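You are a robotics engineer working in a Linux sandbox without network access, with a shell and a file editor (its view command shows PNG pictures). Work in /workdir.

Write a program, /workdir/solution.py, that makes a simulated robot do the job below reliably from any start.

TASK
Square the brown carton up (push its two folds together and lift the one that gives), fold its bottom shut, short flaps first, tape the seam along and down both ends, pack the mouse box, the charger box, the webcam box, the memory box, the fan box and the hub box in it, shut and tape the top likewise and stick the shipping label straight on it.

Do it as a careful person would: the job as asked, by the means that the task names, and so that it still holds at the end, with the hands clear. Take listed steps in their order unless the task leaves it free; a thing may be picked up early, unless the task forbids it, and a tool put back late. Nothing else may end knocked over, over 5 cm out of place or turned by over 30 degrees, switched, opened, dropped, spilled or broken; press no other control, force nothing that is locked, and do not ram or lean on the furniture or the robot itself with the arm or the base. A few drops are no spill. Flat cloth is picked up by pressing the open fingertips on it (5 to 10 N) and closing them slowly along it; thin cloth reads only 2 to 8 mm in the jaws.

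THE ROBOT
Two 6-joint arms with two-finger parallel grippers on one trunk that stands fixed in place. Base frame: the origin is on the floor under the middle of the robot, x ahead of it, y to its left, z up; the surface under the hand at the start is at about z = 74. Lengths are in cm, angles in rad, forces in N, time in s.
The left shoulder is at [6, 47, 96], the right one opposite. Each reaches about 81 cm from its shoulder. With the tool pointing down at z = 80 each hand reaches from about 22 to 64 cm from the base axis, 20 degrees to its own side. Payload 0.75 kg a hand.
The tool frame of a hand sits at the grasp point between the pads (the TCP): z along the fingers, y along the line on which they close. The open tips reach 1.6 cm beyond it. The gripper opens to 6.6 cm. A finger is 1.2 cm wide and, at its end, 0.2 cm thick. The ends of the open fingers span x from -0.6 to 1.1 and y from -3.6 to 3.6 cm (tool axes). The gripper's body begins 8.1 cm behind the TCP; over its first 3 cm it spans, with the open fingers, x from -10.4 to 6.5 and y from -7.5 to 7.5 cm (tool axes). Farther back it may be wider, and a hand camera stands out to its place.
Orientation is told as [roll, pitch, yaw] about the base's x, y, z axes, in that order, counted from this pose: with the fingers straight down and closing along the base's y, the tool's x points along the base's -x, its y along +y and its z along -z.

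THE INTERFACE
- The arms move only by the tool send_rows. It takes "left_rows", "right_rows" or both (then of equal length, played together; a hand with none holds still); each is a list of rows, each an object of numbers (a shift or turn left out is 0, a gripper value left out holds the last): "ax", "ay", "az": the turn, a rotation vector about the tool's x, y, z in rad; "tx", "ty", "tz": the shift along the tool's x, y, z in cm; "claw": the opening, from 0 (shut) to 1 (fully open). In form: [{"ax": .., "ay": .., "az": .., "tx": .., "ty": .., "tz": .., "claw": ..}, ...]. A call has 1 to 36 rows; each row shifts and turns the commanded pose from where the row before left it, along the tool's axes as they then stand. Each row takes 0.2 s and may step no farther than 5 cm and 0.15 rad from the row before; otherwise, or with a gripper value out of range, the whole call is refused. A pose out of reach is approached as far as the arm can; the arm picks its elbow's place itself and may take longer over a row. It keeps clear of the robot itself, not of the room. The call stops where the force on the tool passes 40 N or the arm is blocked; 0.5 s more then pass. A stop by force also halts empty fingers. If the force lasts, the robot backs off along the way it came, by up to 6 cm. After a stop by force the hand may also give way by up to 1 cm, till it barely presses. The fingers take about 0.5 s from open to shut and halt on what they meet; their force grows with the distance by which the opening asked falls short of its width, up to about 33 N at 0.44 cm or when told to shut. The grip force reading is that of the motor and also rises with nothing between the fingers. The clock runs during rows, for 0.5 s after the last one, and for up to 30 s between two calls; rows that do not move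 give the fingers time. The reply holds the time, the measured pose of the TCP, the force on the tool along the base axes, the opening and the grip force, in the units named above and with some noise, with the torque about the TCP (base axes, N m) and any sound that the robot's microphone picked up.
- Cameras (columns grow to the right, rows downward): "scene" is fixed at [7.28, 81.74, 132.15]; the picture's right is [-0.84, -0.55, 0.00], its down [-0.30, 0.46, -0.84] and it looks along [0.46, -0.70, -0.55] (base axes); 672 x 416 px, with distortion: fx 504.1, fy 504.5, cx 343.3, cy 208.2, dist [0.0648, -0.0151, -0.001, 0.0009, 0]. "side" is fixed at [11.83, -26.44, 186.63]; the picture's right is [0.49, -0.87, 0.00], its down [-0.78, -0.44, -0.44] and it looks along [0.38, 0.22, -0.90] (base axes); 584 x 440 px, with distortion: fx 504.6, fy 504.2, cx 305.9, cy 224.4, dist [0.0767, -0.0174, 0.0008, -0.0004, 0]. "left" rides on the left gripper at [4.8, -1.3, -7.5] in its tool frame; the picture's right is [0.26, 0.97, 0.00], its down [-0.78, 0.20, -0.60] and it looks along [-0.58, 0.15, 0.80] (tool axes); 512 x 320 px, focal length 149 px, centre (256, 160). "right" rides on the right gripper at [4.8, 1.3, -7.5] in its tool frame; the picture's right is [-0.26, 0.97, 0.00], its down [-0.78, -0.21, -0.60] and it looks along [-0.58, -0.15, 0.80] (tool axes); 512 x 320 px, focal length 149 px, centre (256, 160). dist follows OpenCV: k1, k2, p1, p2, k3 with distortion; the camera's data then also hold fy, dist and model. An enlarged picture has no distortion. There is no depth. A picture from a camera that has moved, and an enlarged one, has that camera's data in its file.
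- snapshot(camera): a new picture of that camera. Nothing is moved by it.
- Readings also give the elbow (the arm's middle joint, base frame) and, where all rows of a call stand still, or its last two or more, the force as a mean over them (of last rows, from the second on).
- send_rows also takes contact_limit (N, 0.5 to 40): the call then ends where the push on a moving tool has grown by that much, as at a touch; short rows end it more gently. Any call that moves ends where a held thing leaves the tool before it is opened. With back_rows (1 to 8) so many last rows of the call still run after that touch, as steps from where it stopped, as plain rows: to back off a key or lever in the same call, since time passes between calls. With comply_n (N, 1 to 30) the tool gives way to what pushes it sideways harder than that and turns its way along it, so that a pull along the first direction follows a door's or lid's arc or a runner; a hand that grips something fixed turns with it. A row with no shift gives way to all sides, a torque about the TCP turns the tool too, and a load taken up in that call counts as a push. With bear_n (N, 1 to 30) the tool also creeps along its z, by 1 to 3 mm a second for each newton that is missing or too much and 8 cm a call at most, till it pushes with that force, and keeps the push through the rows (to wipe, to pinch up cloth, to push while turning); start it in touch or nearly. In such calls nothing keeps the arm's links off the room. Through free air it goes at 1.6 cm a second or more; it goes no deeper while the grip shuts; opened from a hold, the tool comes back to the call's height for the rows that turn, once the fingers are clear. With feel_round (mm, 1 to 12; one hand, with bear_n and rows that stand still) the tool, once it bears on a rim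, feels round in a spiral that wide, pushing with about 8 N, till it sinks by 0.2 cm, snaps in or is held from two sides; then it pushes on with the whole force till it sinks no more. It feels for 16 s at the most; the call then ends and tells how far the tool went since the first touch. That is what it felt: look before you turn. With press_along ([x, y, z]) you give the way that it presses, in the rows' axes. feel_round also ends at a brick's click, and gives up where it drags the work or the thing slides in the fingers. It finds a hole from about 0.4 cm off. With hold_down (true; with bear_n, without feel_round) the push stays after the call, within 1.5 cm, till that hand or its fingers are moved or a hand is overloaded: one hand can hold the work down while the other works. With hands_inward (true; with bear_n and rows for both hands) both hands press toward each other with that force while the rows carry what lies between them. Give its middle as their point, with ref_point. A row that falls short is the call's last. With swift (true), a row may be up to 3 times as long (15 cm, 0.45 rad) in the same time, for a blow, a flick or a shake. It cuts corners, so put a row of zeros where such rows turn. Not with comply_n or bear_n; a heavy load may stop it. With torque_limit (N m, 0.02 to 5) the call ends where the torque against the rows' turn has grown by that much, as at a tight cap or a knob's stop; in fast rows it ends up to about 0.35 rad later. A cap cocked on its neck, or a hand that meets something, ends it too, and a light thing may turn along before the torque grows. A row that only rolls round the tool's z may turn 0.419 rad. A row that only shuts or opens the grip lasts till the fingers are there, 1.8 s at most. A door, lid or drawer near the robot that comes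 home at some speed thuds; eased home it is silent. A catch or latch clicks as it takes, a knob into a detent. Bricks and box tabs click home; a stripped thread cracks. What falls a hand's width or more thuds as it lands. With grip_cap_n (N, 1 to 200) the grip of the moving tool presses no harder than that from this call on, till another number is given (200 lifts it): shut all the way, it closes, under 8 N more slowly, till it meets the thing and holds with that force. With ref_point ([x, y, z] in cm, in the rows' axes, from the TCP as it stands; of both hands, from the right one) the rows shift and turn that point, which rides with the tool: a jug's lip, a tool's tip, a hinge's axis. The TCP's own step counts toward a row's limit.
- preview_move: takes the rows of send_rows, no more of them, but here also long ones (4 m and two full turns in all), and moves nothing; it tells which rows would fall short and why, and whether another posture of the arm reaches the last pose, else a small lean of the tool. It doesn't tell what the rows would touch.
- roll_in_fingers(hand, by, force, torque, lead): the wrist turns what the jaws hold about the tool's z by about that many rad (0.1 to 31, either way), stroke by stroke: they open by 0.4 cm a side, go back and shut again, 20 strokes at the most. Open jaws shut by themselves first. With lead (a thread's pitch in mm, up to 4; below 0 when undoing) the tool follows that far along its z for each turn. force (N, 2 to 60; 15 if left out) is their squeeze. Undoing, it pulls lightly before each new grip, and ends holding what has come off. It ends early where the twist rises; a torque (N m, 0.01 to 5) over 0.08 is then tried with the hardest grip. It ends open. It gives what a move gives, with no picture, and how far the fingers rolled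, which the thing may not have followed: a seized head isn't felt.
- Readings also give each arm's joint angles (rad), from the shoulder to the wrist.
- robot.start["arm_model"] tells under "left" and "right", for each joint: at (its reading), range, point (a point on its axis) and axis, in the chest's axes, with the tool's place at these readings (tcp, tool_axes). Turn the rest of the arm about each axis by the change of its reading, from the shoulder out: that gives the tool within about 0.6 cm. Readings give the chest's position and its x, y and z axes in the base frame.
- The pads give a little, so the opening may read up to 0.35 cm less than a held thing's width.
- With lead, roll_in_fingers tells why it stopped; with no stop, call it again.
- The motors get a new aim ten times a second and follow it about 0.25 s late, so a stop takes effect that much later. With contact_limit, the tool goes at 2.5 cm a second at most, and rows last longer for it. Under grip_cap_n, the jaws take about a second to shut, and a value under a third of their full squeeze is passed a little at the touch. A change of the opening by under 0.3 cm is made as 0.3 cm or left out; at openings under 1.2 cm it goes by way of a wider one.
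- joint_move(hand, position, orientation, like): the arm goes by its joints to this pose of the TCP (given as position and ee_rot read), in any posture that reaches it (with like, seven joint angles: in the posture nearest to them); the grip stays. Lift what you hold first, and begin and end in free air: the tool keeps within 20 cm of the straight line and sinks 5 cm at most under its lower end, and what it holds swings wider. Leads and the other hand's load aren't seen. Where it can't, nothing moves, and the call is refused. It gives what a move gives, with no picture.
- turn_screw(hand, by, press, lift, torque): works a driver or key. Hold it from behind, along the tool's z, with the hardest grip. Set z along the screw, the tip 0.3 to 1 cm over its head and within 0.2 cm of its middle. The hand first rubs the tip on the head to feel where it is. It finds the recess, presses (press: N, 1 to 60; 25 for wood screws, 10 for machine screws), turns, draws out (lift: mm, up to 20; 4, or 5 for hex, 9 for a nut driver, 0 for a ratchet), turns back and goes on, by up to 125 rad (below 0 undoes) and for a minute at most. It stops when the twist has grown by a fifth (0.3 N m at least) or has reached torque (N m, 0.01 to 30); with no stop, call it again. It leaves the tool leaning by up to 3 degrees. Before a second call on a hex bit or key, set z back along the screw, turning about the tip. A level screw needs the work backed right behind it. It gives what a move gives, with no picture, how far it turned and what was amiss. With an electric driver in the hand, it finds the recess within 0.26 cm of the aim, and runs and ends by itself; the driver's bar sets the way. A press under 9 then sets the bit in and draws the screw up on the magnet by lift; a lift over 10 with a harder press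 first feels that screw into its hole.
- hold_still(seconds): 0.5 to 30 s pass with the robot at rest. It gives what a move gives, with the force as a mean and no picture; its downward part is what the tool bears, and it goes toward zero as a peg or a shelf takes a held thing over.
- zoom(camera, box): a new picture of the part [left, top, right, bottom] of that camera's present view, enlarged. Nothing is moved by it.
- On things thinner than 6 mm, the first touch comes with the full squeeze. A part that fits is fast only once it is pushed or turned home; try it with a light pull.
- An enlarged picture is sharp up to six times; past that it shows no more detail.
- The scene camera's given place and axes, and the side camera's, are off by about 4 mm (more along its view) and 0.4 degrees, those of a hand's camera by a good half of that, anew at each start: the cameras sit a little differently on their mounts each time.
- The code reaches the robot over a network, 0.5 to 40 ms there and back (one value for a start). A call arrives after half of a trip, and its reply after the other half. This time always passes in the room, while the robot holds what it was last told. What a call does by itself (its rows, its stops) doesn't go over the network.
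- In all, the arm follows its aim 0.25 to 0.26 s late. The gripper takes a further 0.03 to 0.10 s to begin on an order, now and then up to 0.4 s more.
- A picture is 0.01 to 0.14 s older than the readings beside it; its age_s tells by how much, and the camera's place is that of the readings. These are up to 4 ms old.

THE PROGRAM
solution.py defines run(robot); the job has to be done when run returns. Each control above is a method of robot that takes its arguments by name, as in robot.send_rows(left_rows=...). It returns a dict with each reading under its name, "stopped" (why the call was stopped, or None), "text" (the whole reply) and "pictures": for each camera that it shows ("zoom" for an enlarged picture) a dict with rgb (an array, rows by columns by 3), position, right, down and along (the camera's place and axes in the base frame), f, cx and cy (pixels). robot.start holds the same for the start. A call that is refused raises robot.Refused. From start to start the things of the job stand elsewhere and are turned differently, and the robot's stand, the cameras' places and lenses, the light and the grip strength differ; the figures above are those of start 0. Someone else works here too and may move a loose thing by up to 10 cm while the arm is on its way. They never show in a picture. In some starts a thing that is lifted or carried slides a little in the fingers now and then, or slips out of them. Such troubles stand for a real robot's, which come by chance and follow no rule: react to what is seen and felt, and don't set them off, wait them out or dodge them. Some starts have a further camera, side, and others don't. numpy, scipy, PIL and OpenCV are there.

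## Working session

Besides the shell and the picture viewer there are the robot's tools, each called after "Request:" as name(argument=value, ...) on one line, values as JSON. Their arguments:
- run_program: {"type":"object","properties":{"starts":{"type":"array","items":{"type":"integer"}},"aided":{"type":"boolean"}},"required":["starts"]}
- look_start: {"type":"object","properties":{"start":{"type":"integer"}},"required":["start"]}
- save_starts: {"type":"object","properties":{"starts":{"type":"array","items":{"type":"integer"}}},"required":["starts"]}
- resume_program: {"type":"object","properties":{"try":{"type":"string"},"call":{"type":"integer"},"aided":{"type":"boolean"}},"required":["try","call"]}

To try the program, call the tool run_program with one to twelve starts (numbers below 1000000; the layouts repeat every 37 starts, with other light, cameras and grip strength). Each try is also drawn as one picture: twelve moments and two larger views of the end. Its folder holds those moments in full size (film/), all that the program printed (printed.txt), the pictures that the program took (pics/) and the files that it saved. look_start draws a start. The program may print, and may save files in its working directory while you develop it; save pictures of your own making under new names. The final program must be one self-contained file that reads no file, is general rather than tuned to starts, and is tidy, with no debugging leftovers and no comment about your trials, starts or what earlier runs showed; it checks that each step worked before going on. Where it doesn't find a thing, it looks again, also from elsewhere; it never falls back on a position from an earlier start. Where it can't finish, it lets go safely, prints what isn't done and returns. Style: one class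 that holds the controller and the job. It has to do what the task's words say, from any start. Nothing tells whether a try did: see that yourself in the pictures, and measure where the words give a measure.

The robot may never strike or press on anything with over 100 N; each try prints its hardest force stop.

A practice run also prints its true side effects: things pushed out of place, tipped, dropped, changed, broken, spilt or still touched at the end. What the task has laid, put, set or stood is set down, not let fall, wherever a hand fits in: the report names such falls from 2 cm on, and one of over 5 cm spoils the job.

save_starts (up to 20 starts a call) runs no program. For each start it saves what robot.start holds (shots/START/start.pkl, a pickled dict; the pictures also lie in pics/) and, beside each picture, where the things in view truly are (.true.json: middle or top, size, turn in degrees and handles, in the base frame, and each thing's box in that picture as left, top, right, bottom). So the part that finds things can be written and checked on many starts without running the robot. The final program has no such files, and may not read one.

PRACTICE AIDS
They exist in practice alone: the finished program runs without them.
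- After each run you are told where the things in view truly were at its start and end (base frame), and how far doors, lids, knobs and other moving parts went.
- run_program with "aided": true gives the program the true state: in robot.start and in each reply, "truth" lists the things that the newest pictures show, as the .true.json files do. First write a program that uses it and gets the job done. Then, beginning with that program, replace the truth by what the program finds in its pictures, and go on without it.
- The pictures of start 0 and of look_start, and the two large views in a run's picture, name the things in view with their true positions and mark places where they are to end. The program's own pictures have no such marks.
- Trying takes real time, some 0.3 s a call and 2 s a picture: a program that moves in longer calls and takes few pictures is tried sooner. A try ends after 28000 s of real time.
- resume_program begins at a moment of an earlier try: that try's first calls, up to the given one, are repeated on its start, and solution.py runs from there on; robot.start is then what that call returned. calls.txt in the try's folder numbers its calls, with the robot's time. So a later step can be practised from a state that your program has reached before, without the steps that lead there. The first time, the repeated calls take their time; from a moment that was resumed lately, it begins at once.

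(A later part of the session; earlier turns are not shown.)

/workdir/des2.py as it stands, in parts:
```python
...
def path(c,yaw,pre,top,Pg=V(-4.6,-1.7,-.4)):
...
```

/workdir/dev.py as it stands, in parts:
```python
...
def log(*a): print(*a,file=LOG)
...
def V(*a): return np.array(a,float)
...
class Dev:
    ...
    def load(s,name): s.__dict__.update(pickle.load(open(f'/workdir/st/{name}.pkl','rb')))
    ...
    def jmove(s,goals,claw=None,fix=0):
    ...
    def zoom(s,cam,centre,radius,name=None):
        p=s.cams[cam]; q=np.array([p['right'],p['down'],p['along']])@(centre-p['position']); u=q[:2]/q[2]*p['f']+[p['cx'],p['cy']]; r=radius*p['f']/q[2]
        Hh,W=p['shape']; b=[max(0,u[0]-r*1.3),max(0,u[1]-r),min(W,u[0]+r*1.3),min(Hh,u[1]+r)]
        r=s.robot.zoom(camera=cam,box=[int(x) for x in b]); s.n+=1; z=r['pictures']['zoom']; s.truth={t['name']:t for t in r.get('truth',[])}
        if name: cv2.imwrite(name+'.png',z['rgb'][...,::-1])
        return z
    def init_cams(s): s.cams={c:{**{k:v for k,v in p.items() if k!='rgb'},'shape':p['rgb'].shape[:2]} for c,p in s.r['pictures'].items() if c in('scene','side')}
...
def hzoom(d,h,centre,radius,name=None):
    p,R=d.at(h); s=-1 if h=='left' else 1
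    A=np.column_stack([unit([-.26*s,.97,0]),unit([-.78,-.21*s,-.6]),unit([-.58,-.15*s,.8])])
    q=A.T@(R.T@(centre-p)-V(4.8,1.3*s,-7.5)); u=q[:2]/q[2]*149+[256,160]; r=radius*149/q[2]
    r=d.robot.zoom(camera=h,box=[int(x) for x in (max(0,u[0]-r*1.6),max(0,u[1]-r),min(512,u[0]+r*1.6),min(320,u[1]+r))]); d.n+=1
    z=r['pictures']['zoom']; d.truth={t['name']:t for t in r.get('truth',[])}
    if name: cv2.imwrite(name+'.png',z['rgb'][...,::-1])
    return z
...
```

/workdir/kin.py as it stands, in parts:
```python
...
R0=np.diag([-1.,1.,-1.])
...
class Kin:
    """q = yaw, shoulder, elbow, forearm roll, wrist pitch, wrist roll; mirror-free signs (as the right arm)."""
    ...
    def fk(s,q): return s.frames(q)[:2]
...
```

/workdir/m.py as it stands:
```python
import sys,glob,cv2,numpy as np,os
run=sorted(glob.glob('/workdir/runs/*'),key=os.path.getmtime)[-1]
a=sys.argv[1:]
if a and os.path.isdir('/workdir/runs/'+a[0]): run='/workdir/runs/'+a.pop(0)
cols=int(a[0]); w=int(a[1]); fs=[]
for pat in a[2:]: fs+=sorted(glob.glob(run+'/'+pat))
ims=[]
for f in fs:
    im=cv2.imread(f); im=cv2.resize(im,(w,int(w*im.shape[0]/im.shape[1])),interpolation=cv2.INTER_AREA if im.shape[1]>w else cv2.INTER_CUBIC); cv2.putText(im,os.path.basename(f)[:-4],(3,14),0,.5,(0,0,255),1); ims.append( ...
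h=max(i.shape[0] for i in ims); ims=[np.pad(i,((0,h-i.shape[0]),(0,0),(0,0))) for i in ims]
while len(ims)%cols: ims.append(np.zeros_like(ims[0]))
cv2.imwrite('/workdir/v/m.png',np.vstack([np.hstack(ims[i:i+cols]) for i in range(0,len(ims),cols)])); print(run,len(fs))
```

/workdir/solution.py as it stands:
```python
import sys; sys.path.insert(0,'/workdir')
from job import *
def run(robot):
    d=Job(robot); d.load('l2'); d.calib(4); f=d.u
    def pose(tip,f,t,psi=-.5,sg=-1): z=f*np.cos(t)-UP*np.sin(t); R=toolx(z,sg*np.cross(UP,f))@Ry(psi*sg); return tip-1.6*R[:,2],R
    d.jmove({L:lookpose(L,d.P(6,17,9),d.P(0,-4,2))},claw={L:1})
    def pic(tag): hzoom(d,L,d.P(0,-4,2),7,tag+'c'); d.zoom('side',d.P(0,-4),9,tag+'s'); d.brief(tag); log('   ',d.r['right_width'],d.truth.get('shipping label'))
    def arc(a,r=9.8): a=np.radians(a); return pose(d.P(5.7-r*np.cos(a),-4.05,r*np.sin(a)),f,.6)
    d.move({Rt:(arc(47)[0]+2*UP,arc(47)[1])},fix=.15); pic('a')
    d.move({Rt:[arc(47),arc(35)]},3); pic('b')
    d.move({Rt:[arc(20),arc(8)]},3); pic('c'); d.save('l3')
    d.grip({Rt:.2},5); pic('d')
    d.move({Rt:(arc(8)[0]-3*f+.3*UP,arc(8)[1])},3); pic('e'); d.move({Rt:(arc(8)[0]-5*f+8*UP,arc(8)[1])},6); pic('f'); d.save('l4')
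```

View /workdir/v/m.png

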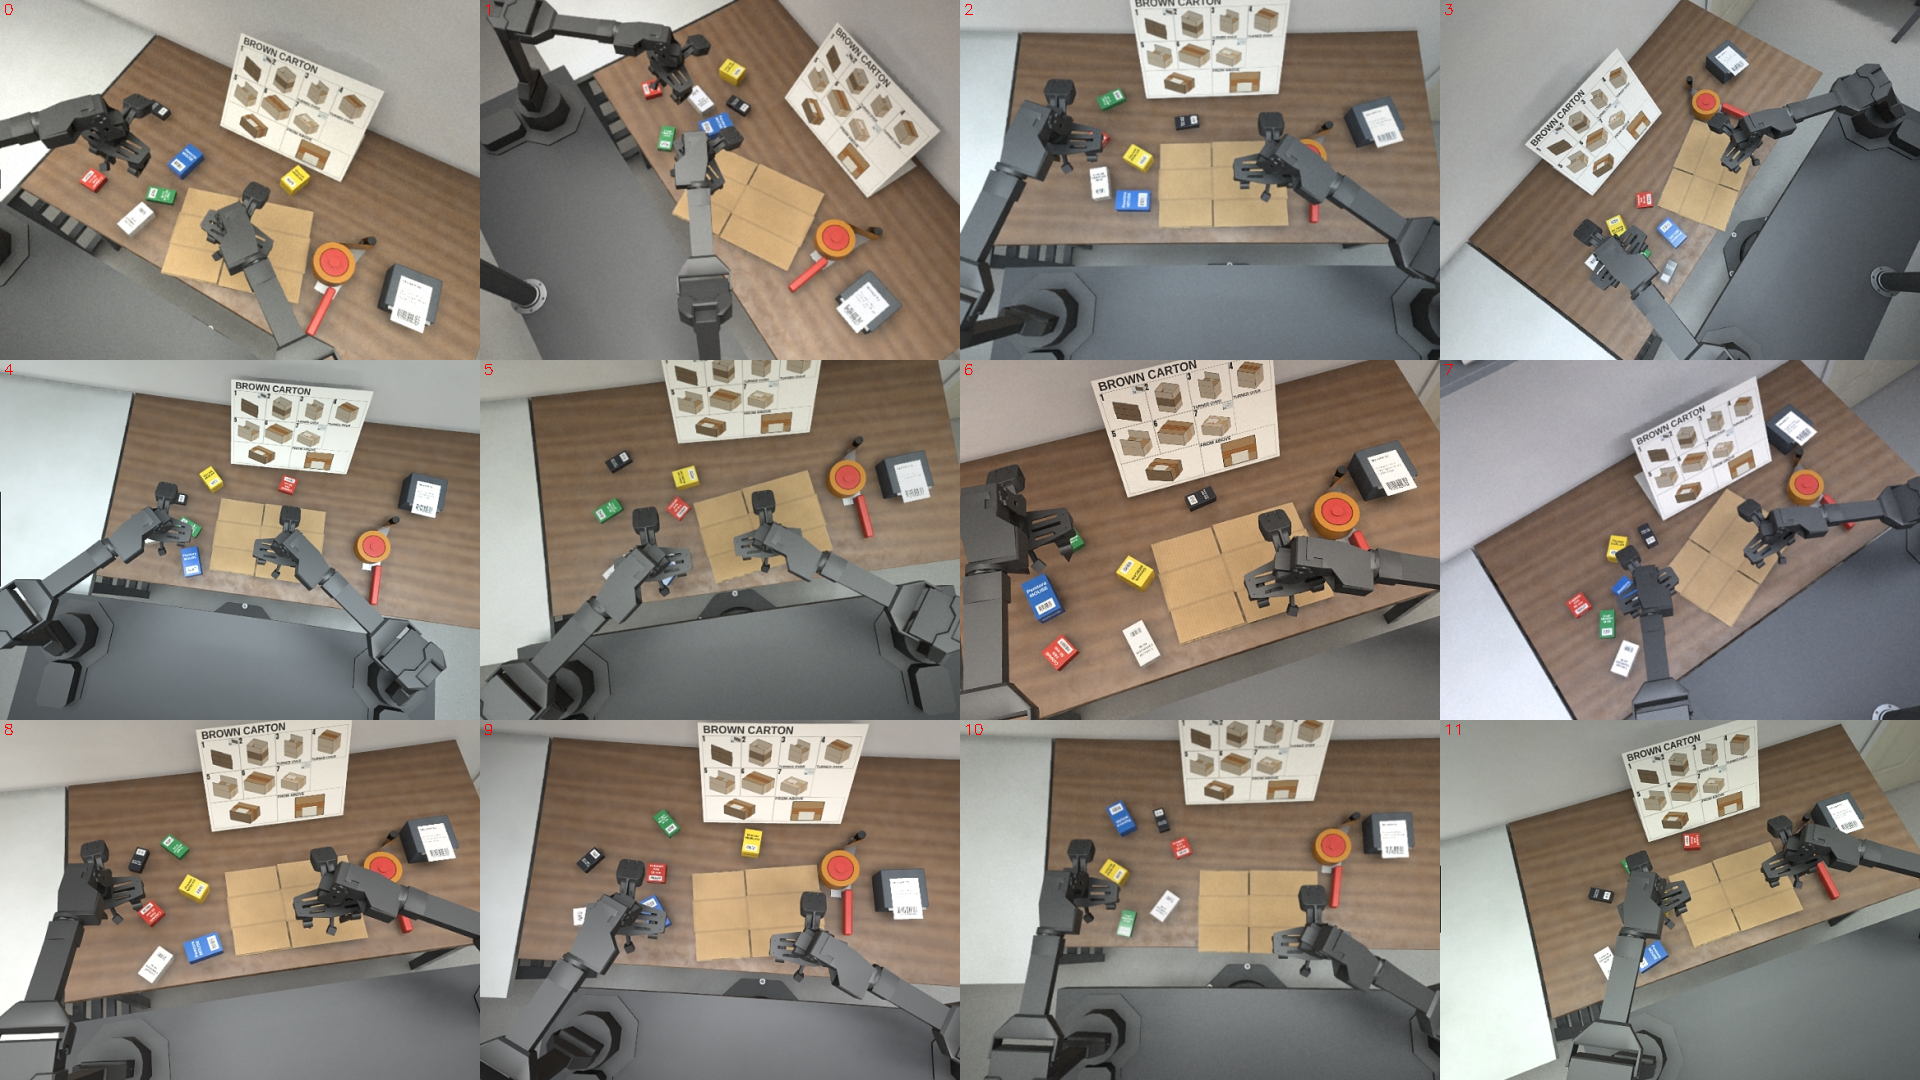

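```bash
cd /workdir; cat runs/031_start0/solution.py; python3 - <<'E'
import pickle,numpy as np
from kin import *
np.set_printoptions(precision=2,suppress=True,linewidth=170)
D=pickle.load(open('runs/031_start0/cal.pkl','rb')); print(len(D)); print(D[0])
k=Kin('left')
for i,(qm,qd,t,f,tq) in enumerate(D):
    if not t: print(i,None); continue
    P,R=k.fk(qm); print(i,R.T@(np.array(t['centre'])-P),t.get('tilt'),end=' | ')
E
cat runs/031_start0/log.txt | head; grep -c . runs/031_start0/calls.txt; head -12 runs/031_start0/calls.txt; cat runs/031_start0/printed.txt | head
```

```text
import sys; sys.path.insert(0,'/workdir')
from dev import *
def run(robot):
    d=Dev(robot); d.init_cams(); k=d.k[L]
    T={t['name']:t for t in robot.start['truth']}
    names=[n for n in('hub box','memory box','charger box','webcam box','mouse box') if n in T and k.ok(k.ik(V(*T[n]['centre'])+12*UP,R0))]
    n=names[0]; t=T[n]; c=V(*t['centre']); log(t)
    yaw=np.radians(t['yaw']); yaw=wrap(2*(yaw+np.pi/2*(t['size'][0]<t['size'][1])))/2; R=Rz(yaw)@R0
    d.jmove({L:(c+12*UP,R),Rt:(V(30,-50,110),R0)},fix=.2); d.snap('side'); d.move({L:(c+max(0,75.9-c[2])*UP,R)},8,fix=.2); d.grip({L:0},5); log(d.r['left_width'])
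    out=[]; rng=np.random.default_rng(0)
    d.move({L:(c+12*UP,R)}); d.jmove({L:(V(38,35,105),R0)})
    while len(out)<70:
        q=d.qd[L]+rng.normal(size=6)*[.4,.3,.4,.9,.7,1.4]
        if not k.ok(q,.1): continue
        F=[k.frames(d.qd[L]+(q-d.qd[L])*f) for f in np.linspace(0,1,12)]
        if not all(P[2]>92 and 22<P[0]<58 and -5<P[1]<70 and pt[3][2]>96 and pt[3][0]>20 and pt[2][2]>105 and R[2,2]<.3 for P,R,ax,pt in F): continue
        d.jmove({L:q}); t={t['name']:t for t in d.r['truth']}.get(n)
        out.append((d.qm(L),q,t,d.r['left_force'],d.r['left_torque']))
    pickle.dump(out,open('cal.pkl','wb')); log(np.array([o[0] for o in out]).min(0),np.array([o[0] for o in out]).max(0))
70
(array([-0.31, -0.09,  1.93,  0.09,  1.15,  0.14]), array([-0.31, -0.1 ,  1.93,  0.09,  1.15,  0.15]), {'name': 'memory box', 'centre': [40.3, 37.8, 98.2], 'size': [4.2, 8.0, 2.0], 'yaw': -117.0, 'tilt': 10, 'foot_top_z': [96.4, 99.9]}, [5.4, -2.4, 1.0], [-0.01, 0.15, 0.03])
0 [-0.07  0.03  0.83] 10 | 1 [ 0.28 -0.35  1.19] 59 | 2 [-0.08 -0.19  1.01] 41 | 3 [0.02 0.06 0.95] 86 | 4 [-0.54 -0.12  0.76] 53 | 5 [0.05 0.1  1.09] 67 | 6 [-0.28 -0.31  1.2 ] 79 | 7 [-0.23  0.16  1.15] 71 | 8 [-0.21 -0.06  1.18] 78 | 9 [ 0.73 -0.25  1.14] 119 | 10 [ 0.77 -0.44  0.95] 99 | 11 [-0.12 -0.93  0.47] 94 | 12 [ 0.37 -0.9   0.66] 117 | 13 [ 0.65 -0.57  0.92] 122 | 14 [-0.09 -0.81  1.1 ] 104 | 15 [-1.02  0.69  0.86] 85 | 16 [-1.07  0.67  0.57] 104 | 17 [-0.61  0.66  0.95] 76 | 18 [ 0.19 -0.17  1.03] 76 | 19 [-0.29 -0.37  1.12] 78 | 20 [-0.93 -0.21  0.92] 44 | 21 [-0.3  -0.27  1.02] 47 | 22 [-0.03  0.03  1.09] 71 | 23 [ 0.18 -0.12  1.06] 76 | 24 [ 0.19 -0.27  1.  ] 72 | 25 [-0.1  -0.32  1.03] 63 | 26 [-0.74  0.16  1.11] 89 | 27 [0.26 0.08 1.01] 59 | 28 [-0.02 -0.24  1.04] 88 | 29 [-0.03 -0.36  1.07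] 74 | 30 [ 0.15 -0.39  1.  ] 52 | 31 [-0.49 -0.19  1.18] 82 | 32 [-0.09  0.59  0.94] 39 | 33 [0.32 0.04 0.76] 8 | 34 [ 0.29 -0.04  0.8 ] 37 | 35 [-0.51  0.17  1.12] 69 | 36 [-0.3  -0.08  1.12] 66 | 37 [-0.08  0.42  0.99] 37 | 38 [-0.02  0.37  1.03] 42 | 39 [-1.05  0.22  0.95] 77 | 40 [-1.02  0.32  0.96] 82 | 41 [-1.05  0.31  0.95] 82 | 42 [-1.02  0.33  0.95] 82 | 43 [-0.81 -0.09  1.1 ] 94 | 44 [-0.54  0.05  1.15] 73 | 45 [-0.42  0.33  1.26] 88 | 46 [-0.42 -0.52  1.09] 99 | 47 [-0.62  0.48  0.95] 21 | 48 [-0.65  0.46  0.75] 5 | 49 [-0.39  0.59  0.73] 11 | 50 [-0.41  0.57  0.81] 10 | 51 [-0.39  0.54  0.8 ] 9 | 52 [-0.74  0.44  0.74] 2 | 53 [-0.83  0.07  0.83] 60 | 54 [-0.79  0.02  0.87] 59 | 55 [-0.81  0.05  0.85] 59 | 56 [-0.79  0.03  0.83] 57 | 57 [-0.79  0.1   0.9 ] 58 | 58 [-0.27  0.28  1.11] 43 | 59 [-0.32 -0.07  1.02] 44 | 60 [-0.12  0.12  1.05] 39 | 61 [-0.39 -0.16  1.06] 67 | 62 [-0.98 -0.11  1.21] 90 | 63 [-0.91  0.08  1.09] 104 | 64 [-0.97  0.11  1.12] 104 | 65 [0.54 0.02 0.58] 63 | 66 [ 1.31 -0.02  1.03] 32 | 67 [ 1.45 -0.08  0.98] 25 | 68 [1.5  0.29 0.75] 15 | 69 [1.56 0.21 0.75] 10 | {'name': 'memory box', 'centre': [42.1, 21.8, 75.0], 'size': [4.2, 8.0, 2.0], 'yaw': -161.0, 'tilt': 0, 'foot_top_z': [74.0, 76.0]}
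4.03
[-2.13 -0.66  0.94 -3.06 -1.83 -3.06] [0.96 0.76 2.69 1.5  1.15 3.06]
81
1 3.4 s send_rows
2 4.3 s send_rows
3 5.2 s send_rows
4 6.1 s send_rows
5 7.0 s send_rows
6 7.0 s snapshot
7 9.0 s send_rows
8 9.9 s send_rows
9 11.6 s send_rows
10 12.9 s send_rows
11 15.5 s send_rows
12 17.2 s send_rows
```

```bash
cd /workdir; cat design.py des2.py | head -70; python3 - <<'E'
import pickle,glob,numpy as np
from kin import *
np.set_printoptions(precision=2,suppress=True,linewidth=170)
S=[pickle.load(open(f,'rb')) for f in sorted(glob.glob('shots/*/start.pkl'))]
print([k for k in S[0]]); print(np.ptp([s['chest position'] for s in S],axis=0))
print(S[0]['arm_model']['right'])
for c in('scene','side'):
    P=np.array([s['pictures'][c]['position'] for s in S]); print(c,P.min(0),P.max(0),{s['pictures'][c]['rgb'].shape for s in S}.__len__(),np.percentile([s['pictures'][c]['f'] for s in S],[0,50,100]))
print({s['pictures']['left']['rgb'].shape for s in S},np.ptp([s['pictures']['left']['f'] for s in S]))
P=np.array([np.r_[s['left_position'],s['right_position']] for s in S]); print(P.min(0),P.max(0))
o,t=pickle.load(open('runs/032_start4/cal.pkl','rb')); print([(a[0],a[2]['rgb'].shape,a[2]['f']) for a in o[:4]])
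k=Kin('right')
for q in [[-.3,-.4,1.95,0,1.6,0],[-0.18,0.11,2.12,1.65,1.09,1.41],[1.04,0.9,0.57,-0.32,2.02,0.35],[0.92,-0.7,2.8,-1.78,0.63,-0.44],[1.11,0.8,0.62,-0.9,1.55,-2.23],[0.08,0.31,1.61,0.48,1.46,-1.15],[1.38,0.47,1.72,1.66,-1.16,1.22]]: P,R=k.fk(np.array(q)); print(P,R[:,2])
E
python3 m.py 032_start4 4 400 'c*.png'
```

```text
import os; os.chdir('/tmp')
import sys; sys.path.insert(0,'/workdir')
from dev import *
k=Kin('right'); rng=np.random.default_rng(int(sys.argv[1]))
HAND=np.array([[0,3.6,1.6],[0,-3.6,1.6],[-11,0,-9.7],[-11,0,-14.5],[6.3,0,-7],[0,7.5,-9],[0,-7.5,-9],[0,0,-20.]])
def clear(q):
    P,R,ax,pt=k.frames(q); X=P+HAND@R.T
    return X[:,2].min()>91 and X[:,0].max()<57 and X[:,1].max()<8 and pt[2][2]>103 and X[:,0].min()>12
def J(q,cam):
    P,R,ax,pt=k.frames(q); c=P+R@V(4.8,1.3,-7.5) if cam else P; I=np.eye(3); r=np.radians(1)
    cols=[np.r_[np.cross(a,c-p)*r,a] for a,p in zip(ax,pt)]+[np.r_[e,0,0,0] for e in I]+[np.r_[np.cross(e,c-k.S)*r,e] for e in I]
    cols+=[np.r_[e,0,0,0]*cam for e in R.T]+[np.r_[0,0,0,e]*cam for e in R.T]
    return np.array(cols).T
prior=np.diag(1/np.r_[1,1,1,4,3,4,[.5]*3,[.6]*3,[.23]*3,[.23]*3]**2)
C=[];W=[]
while len(C)<1500:
    cam=rng.uniform([22,-45,97],[50,0,125]); tg=V(52,rng.uniform(-12,10),76)
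    if not 32<np.linalg.norm(tg-cam)<52 or unit(tg-cam)[2]>-.55: continue
    p,R=lookpose('right',cam,tg); R2=ex(unit(tg-cam)*rng.uniform(-np.pi,np.pi))@R; p=cam-R2@V(4.8,1.3,-7.5)
    q=k.ik(p,R2,V(0,0,0,0,rng.choice([-1.5,1.5]),0))
    if k.ok(q,.15) and abs(q[4])>.3 and clear(q) and abs(q[3])<2.2 and abs(q[5])<2.6: C.append(q)
while len(W)<200:
    p=rng.uniform([30,-40,75],[55,10,105]); z=unit(rng.normal(size=3)*[1,1,.5]-UP); q=k.ik(p,tool(z,rng.normal(size=3)))
    if k.ok(q): W.append(J(q,0)[:3])
M=sum(j.T@j for j in W)/200; F=[J(q,1).T@J(q,1)/.1**2 for q in C]
def cost(S): return np.sqrt(np.trace(np.linalg.solve(prior+sum(F[i] for i in S),M)))
for n in (4,5,6,8):
    S=list(rng.choice(len(C),n))
    for it in range(3):
        for j in range(n): S[j]=min(range(len(C)),key=lambda i:cost(S[:j]+[i]+S[j+1:]))
    print(n,'%.3f'%cost(S))
    if n==6:
        import itertools
        home=k.ik(V(30,-35,105),R0)
        def ok(a,b): return all(clear(a+(b-a)*f) for f in np.linspace(0,1,25))
        N=[home]+[C[i] for i in S]; D=np.array([[np.abs(a-b).max()+100*(not ok(a,b)) for a in N] for b in N])
        o=min(itertools.permutations(range(1,7)),key=lambda o:sum(D[a,b] for a,b in zip((0,)+o,o+(0,)))); print(sum(D[a,b] for a,b in zip((0,)+o,o+(0,))))
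        for i in o: print(N[i].round(2).tolist(),k.fk(N[i])[0],k.fk(N[i])[1][:,2])
import os; os.chdir('/tmp')
import sys; sys.path.insert(0,'/workdir')
from job import *
K=Kin('right')
def path(c,yaw,pre,top,Pg=V(-4.6,-1.7,-.4)):
    u=V(np.cos(np.radians(yaw)),np.sin(np.radians(yaw)),0); Rgt=Ry(-pre)@R0; q=np.array([.48,.45,1.42,1.46,.7,1.24]); Q=[]
    W=[(15,-6,10),(12.2,-6,10),(12.2,1.2,10),(-11,1.2,55),(-12.2,-6,55),(-13,-6,30)]
    for a,b in zip(W,W[1:]):
        for f in np.linspace(0,1,8):
            uu,w,al=np.array(a)*(1-f)+np.array(b)*f; G=gunR(-u,np.radians(al)); p=V(*c,top)+u*uu+UP*w+G@(Pg-ROLLER)
            q=K.ik(p,G@Rgt,q)
            if q is None: return None
            Q.append(q)
    return np.array(Q)

for top in (92.6,84.6):
  for pre in (0,.2):
    for c in ((40,-3),(40,-7),(44,-7),(40,-12),(44,-12),(48,-12)):
        s=''
        for yaw in (-10,0,10,20):
            Q=path(c,yaw,pre,top)
            s+=' | %3d '%yaw+('       --        ' if Q is None else '3:%.2f 4:%.2f 5:%.2f'%(Q[:,2].min(),Q[:,3].max(),abs(Q[:,4]).min()))
        print(top,pre,c,s)
['stopped', 'text', 't', 'left_position', 'left_ee_rot', 'left_force', 'left_torque', 'left_width', 'left_finger_force', 'left_joint angles', 'left_elbow', 'right_position', 'right_ee_rot', 'right_force', 'right_torque', 'right_width', 'right_finger_force', 'right_joint angles', 'right_elbow', 'chest position', 'chest axes', 'pictures', 'arm_model']
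[0.04 0.05 0.04]
{'at': [0.92293, 0.38554, 0.0, 1.32505, 0.00105, 1.44443, 0.91996], 'range': [[-3.05433, 3.05433], [-1.81514, 1.22173], [0.0, 0.0], [0.03491, 3.10669], [-3.05433, 3.05433], [-1.8326, 2.19911], [-3.05433, 3.05433]], 'point': [[6.0, -47.0, -4.81], [6.0, -47.0, 0.0], [6.0, -47.0, 0.0], [16.14, -33.6, 25.56], [28.09, -17.81, 22.77], [34.07, -9.92, 21.38], [33.97, -10.02, 10.9]], 'axis': [[0.0, 0.0, 1.0], [-0.7974, 0.6035, 0.0], [0.0, 0.0, 0.0], [-0.7974, 0.6035, 0.0], [0.5976, 0.7896, -0.1394], [-0.7973, 0.6036, 0.0011], [-0.009, -0.0102, -0.9999]], 'slides': [False, False, False, False, False, False, False], 'tcp': [33.89, -10.12, 1.4], 'tool_axes': [[-1.0, -0.002, 0.0082], [-0.0021, 0.9999, -0.0101], [-0.0082, -0.0101, -0.9999]]}
scene [ -49.3  -127.33  105.59] [ 69.74 147.77 161.69] 1 [474.2 550.4 550.4]
side [-12.67 -47.07 180.19] [ 57.37  48.8  221.62] 1 [356.6 474.2 603.5]
{(320, 512, 3)} 0.0
[ 28.9   15.44  97.69  27.91 -57.97  93.57] [ 46.89  48.98 108.18  40.33   3.68 107.26]
[('scene', (416, 672, 3), 533.1), ('side', (440, 584, 3), 420.3), ('side', (443, 584, 3), 839.1), ('left', (320, 512, 3), 211.7)]
[ 28.57 -53.98 106.61] [-0.01  0.   -1.  ]
[ 49.58 -36.99 102.24] [ 0.56  0.8  -0.23]
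[36.26 -6.62 95.14] [ 0.07 -0.44 -0.89]
[ 31.08 -33.06 101.6 ] [ 0.92  0.25 -0.3 ]
[ 45.62  -2.36 104.93] [ 0.75 -0.25 -0.61]
[ 44.21 -34.74  95.19] [-0.23  0.44 -0.87]
[33.17 -2.47 96.68] [ 0.95  0.1  -0.3 ]
/workdir/runs/032_start4 12
```

View /workdir/v/m.png

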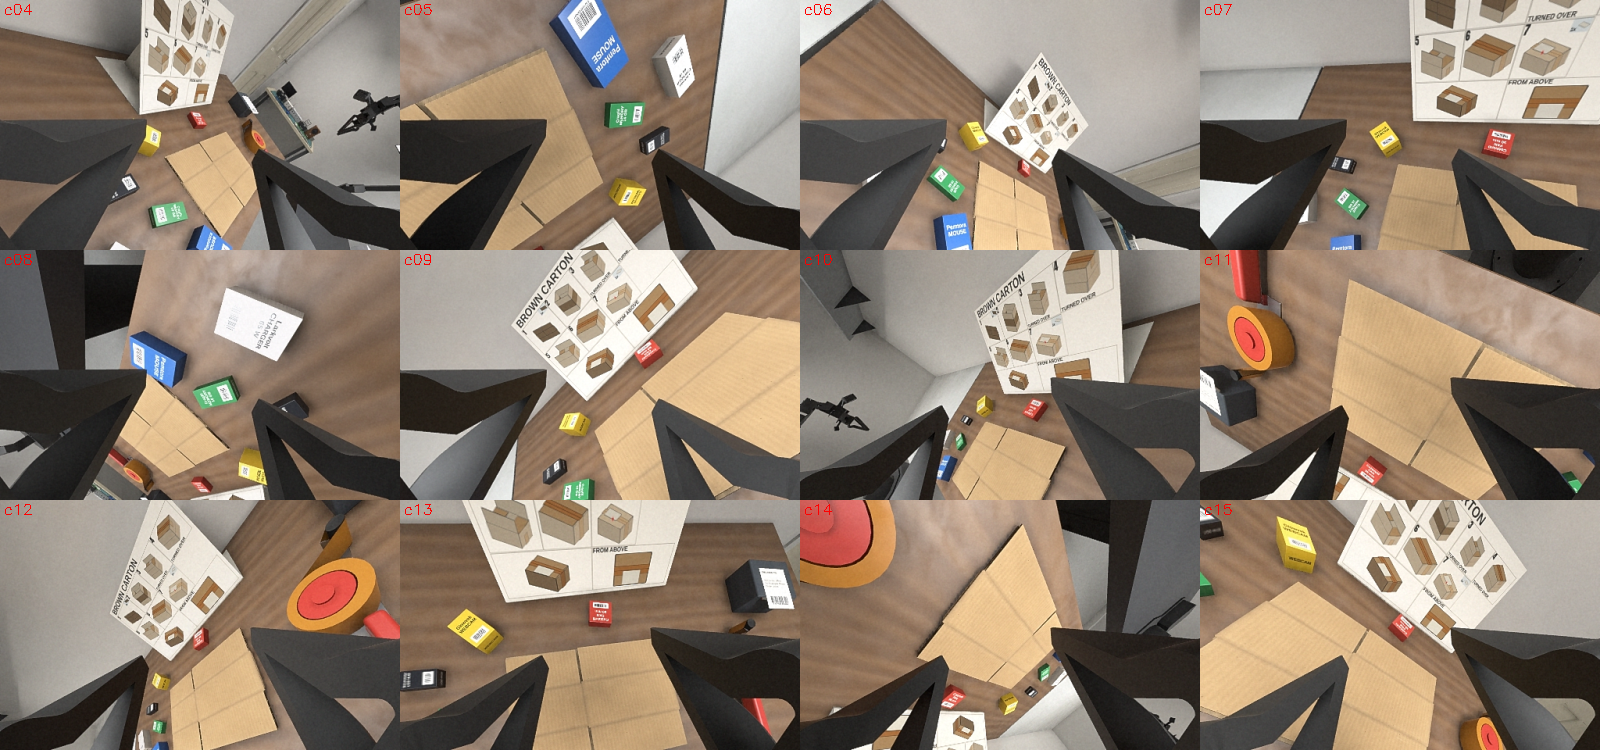

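```bash
cd /workdir; cat > solution.py <<'E'
import sys; sys.path.insert(0,'/workdir')
from dev import *
CAL=np.array([[-0.18,0.11,2.12,1.65,1.09,1.41],[1.04,0.9,0.57,-0.32,2.02,0.35],[0.92,-0.7,2.8,-1.78,0.63,-0.44],[1.11,0.8,0.62,-0.9,1.55,-2.23],[0.08,0.31,1.61,0.48,1.46,-1.15],[1.38,0.47,1.72,1.66,-1.16,1.22]])
PARK=V(-.3,-.4,1.95,0,1.6,0); MIR={Rt:np.ones(6),L:V(-1,1,1,-1,1,-1)}
def run(robot):
    d=Dev(robot); d.init_cams(); out=[]; T={t['name']:t for t in robot.start['truth']}; test=[]
    d.jmove({h:PARK*MIR[h] for h in H}); Q=lambda:{h:d.qm(h) for h in H}
    for c in d.cams:
        for p in (V(48,38,76),V(62,3,82),V(48,-36,76)):
            try: out.append((c,Q(),d.zoom(c,p,24))); T.update(d.truth)
            except robot.Refused as e: log(c,p,e)
    for h in H:
        for q in [PARK,*CAL]:
            d.jmove({h:q*MIR[h]})
            r=robot.zoom(camera=h,box=[76,0,436,225]); out.append((h,Q(),r['pictures']['zoom'])); T.update({t['name']:t for t in r['truth']})
        d.jmove({h:PARK*MIR[h]})
    for h,p,t in ((L,V(36,36,88),V(46,36,76)),(Rt,V(36,-36,95),V(48,-36,76))):
        d.jmove({h:(p,R0)}); z=hzoom(d,h,t,14); test.append((h,Q(),z)); T.update(d.truth); d.jmove({h:PARK*MIR[h]})
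    if 'shipping label' in T: test.append(('side',Q(),d.zoom('side',V(*T['shipping label']['centre']),10))); T.update(d.truth)
    pickle.dump((out,test,T),open('cal.pkl','wb'))
E
```

```text
(no output)
```

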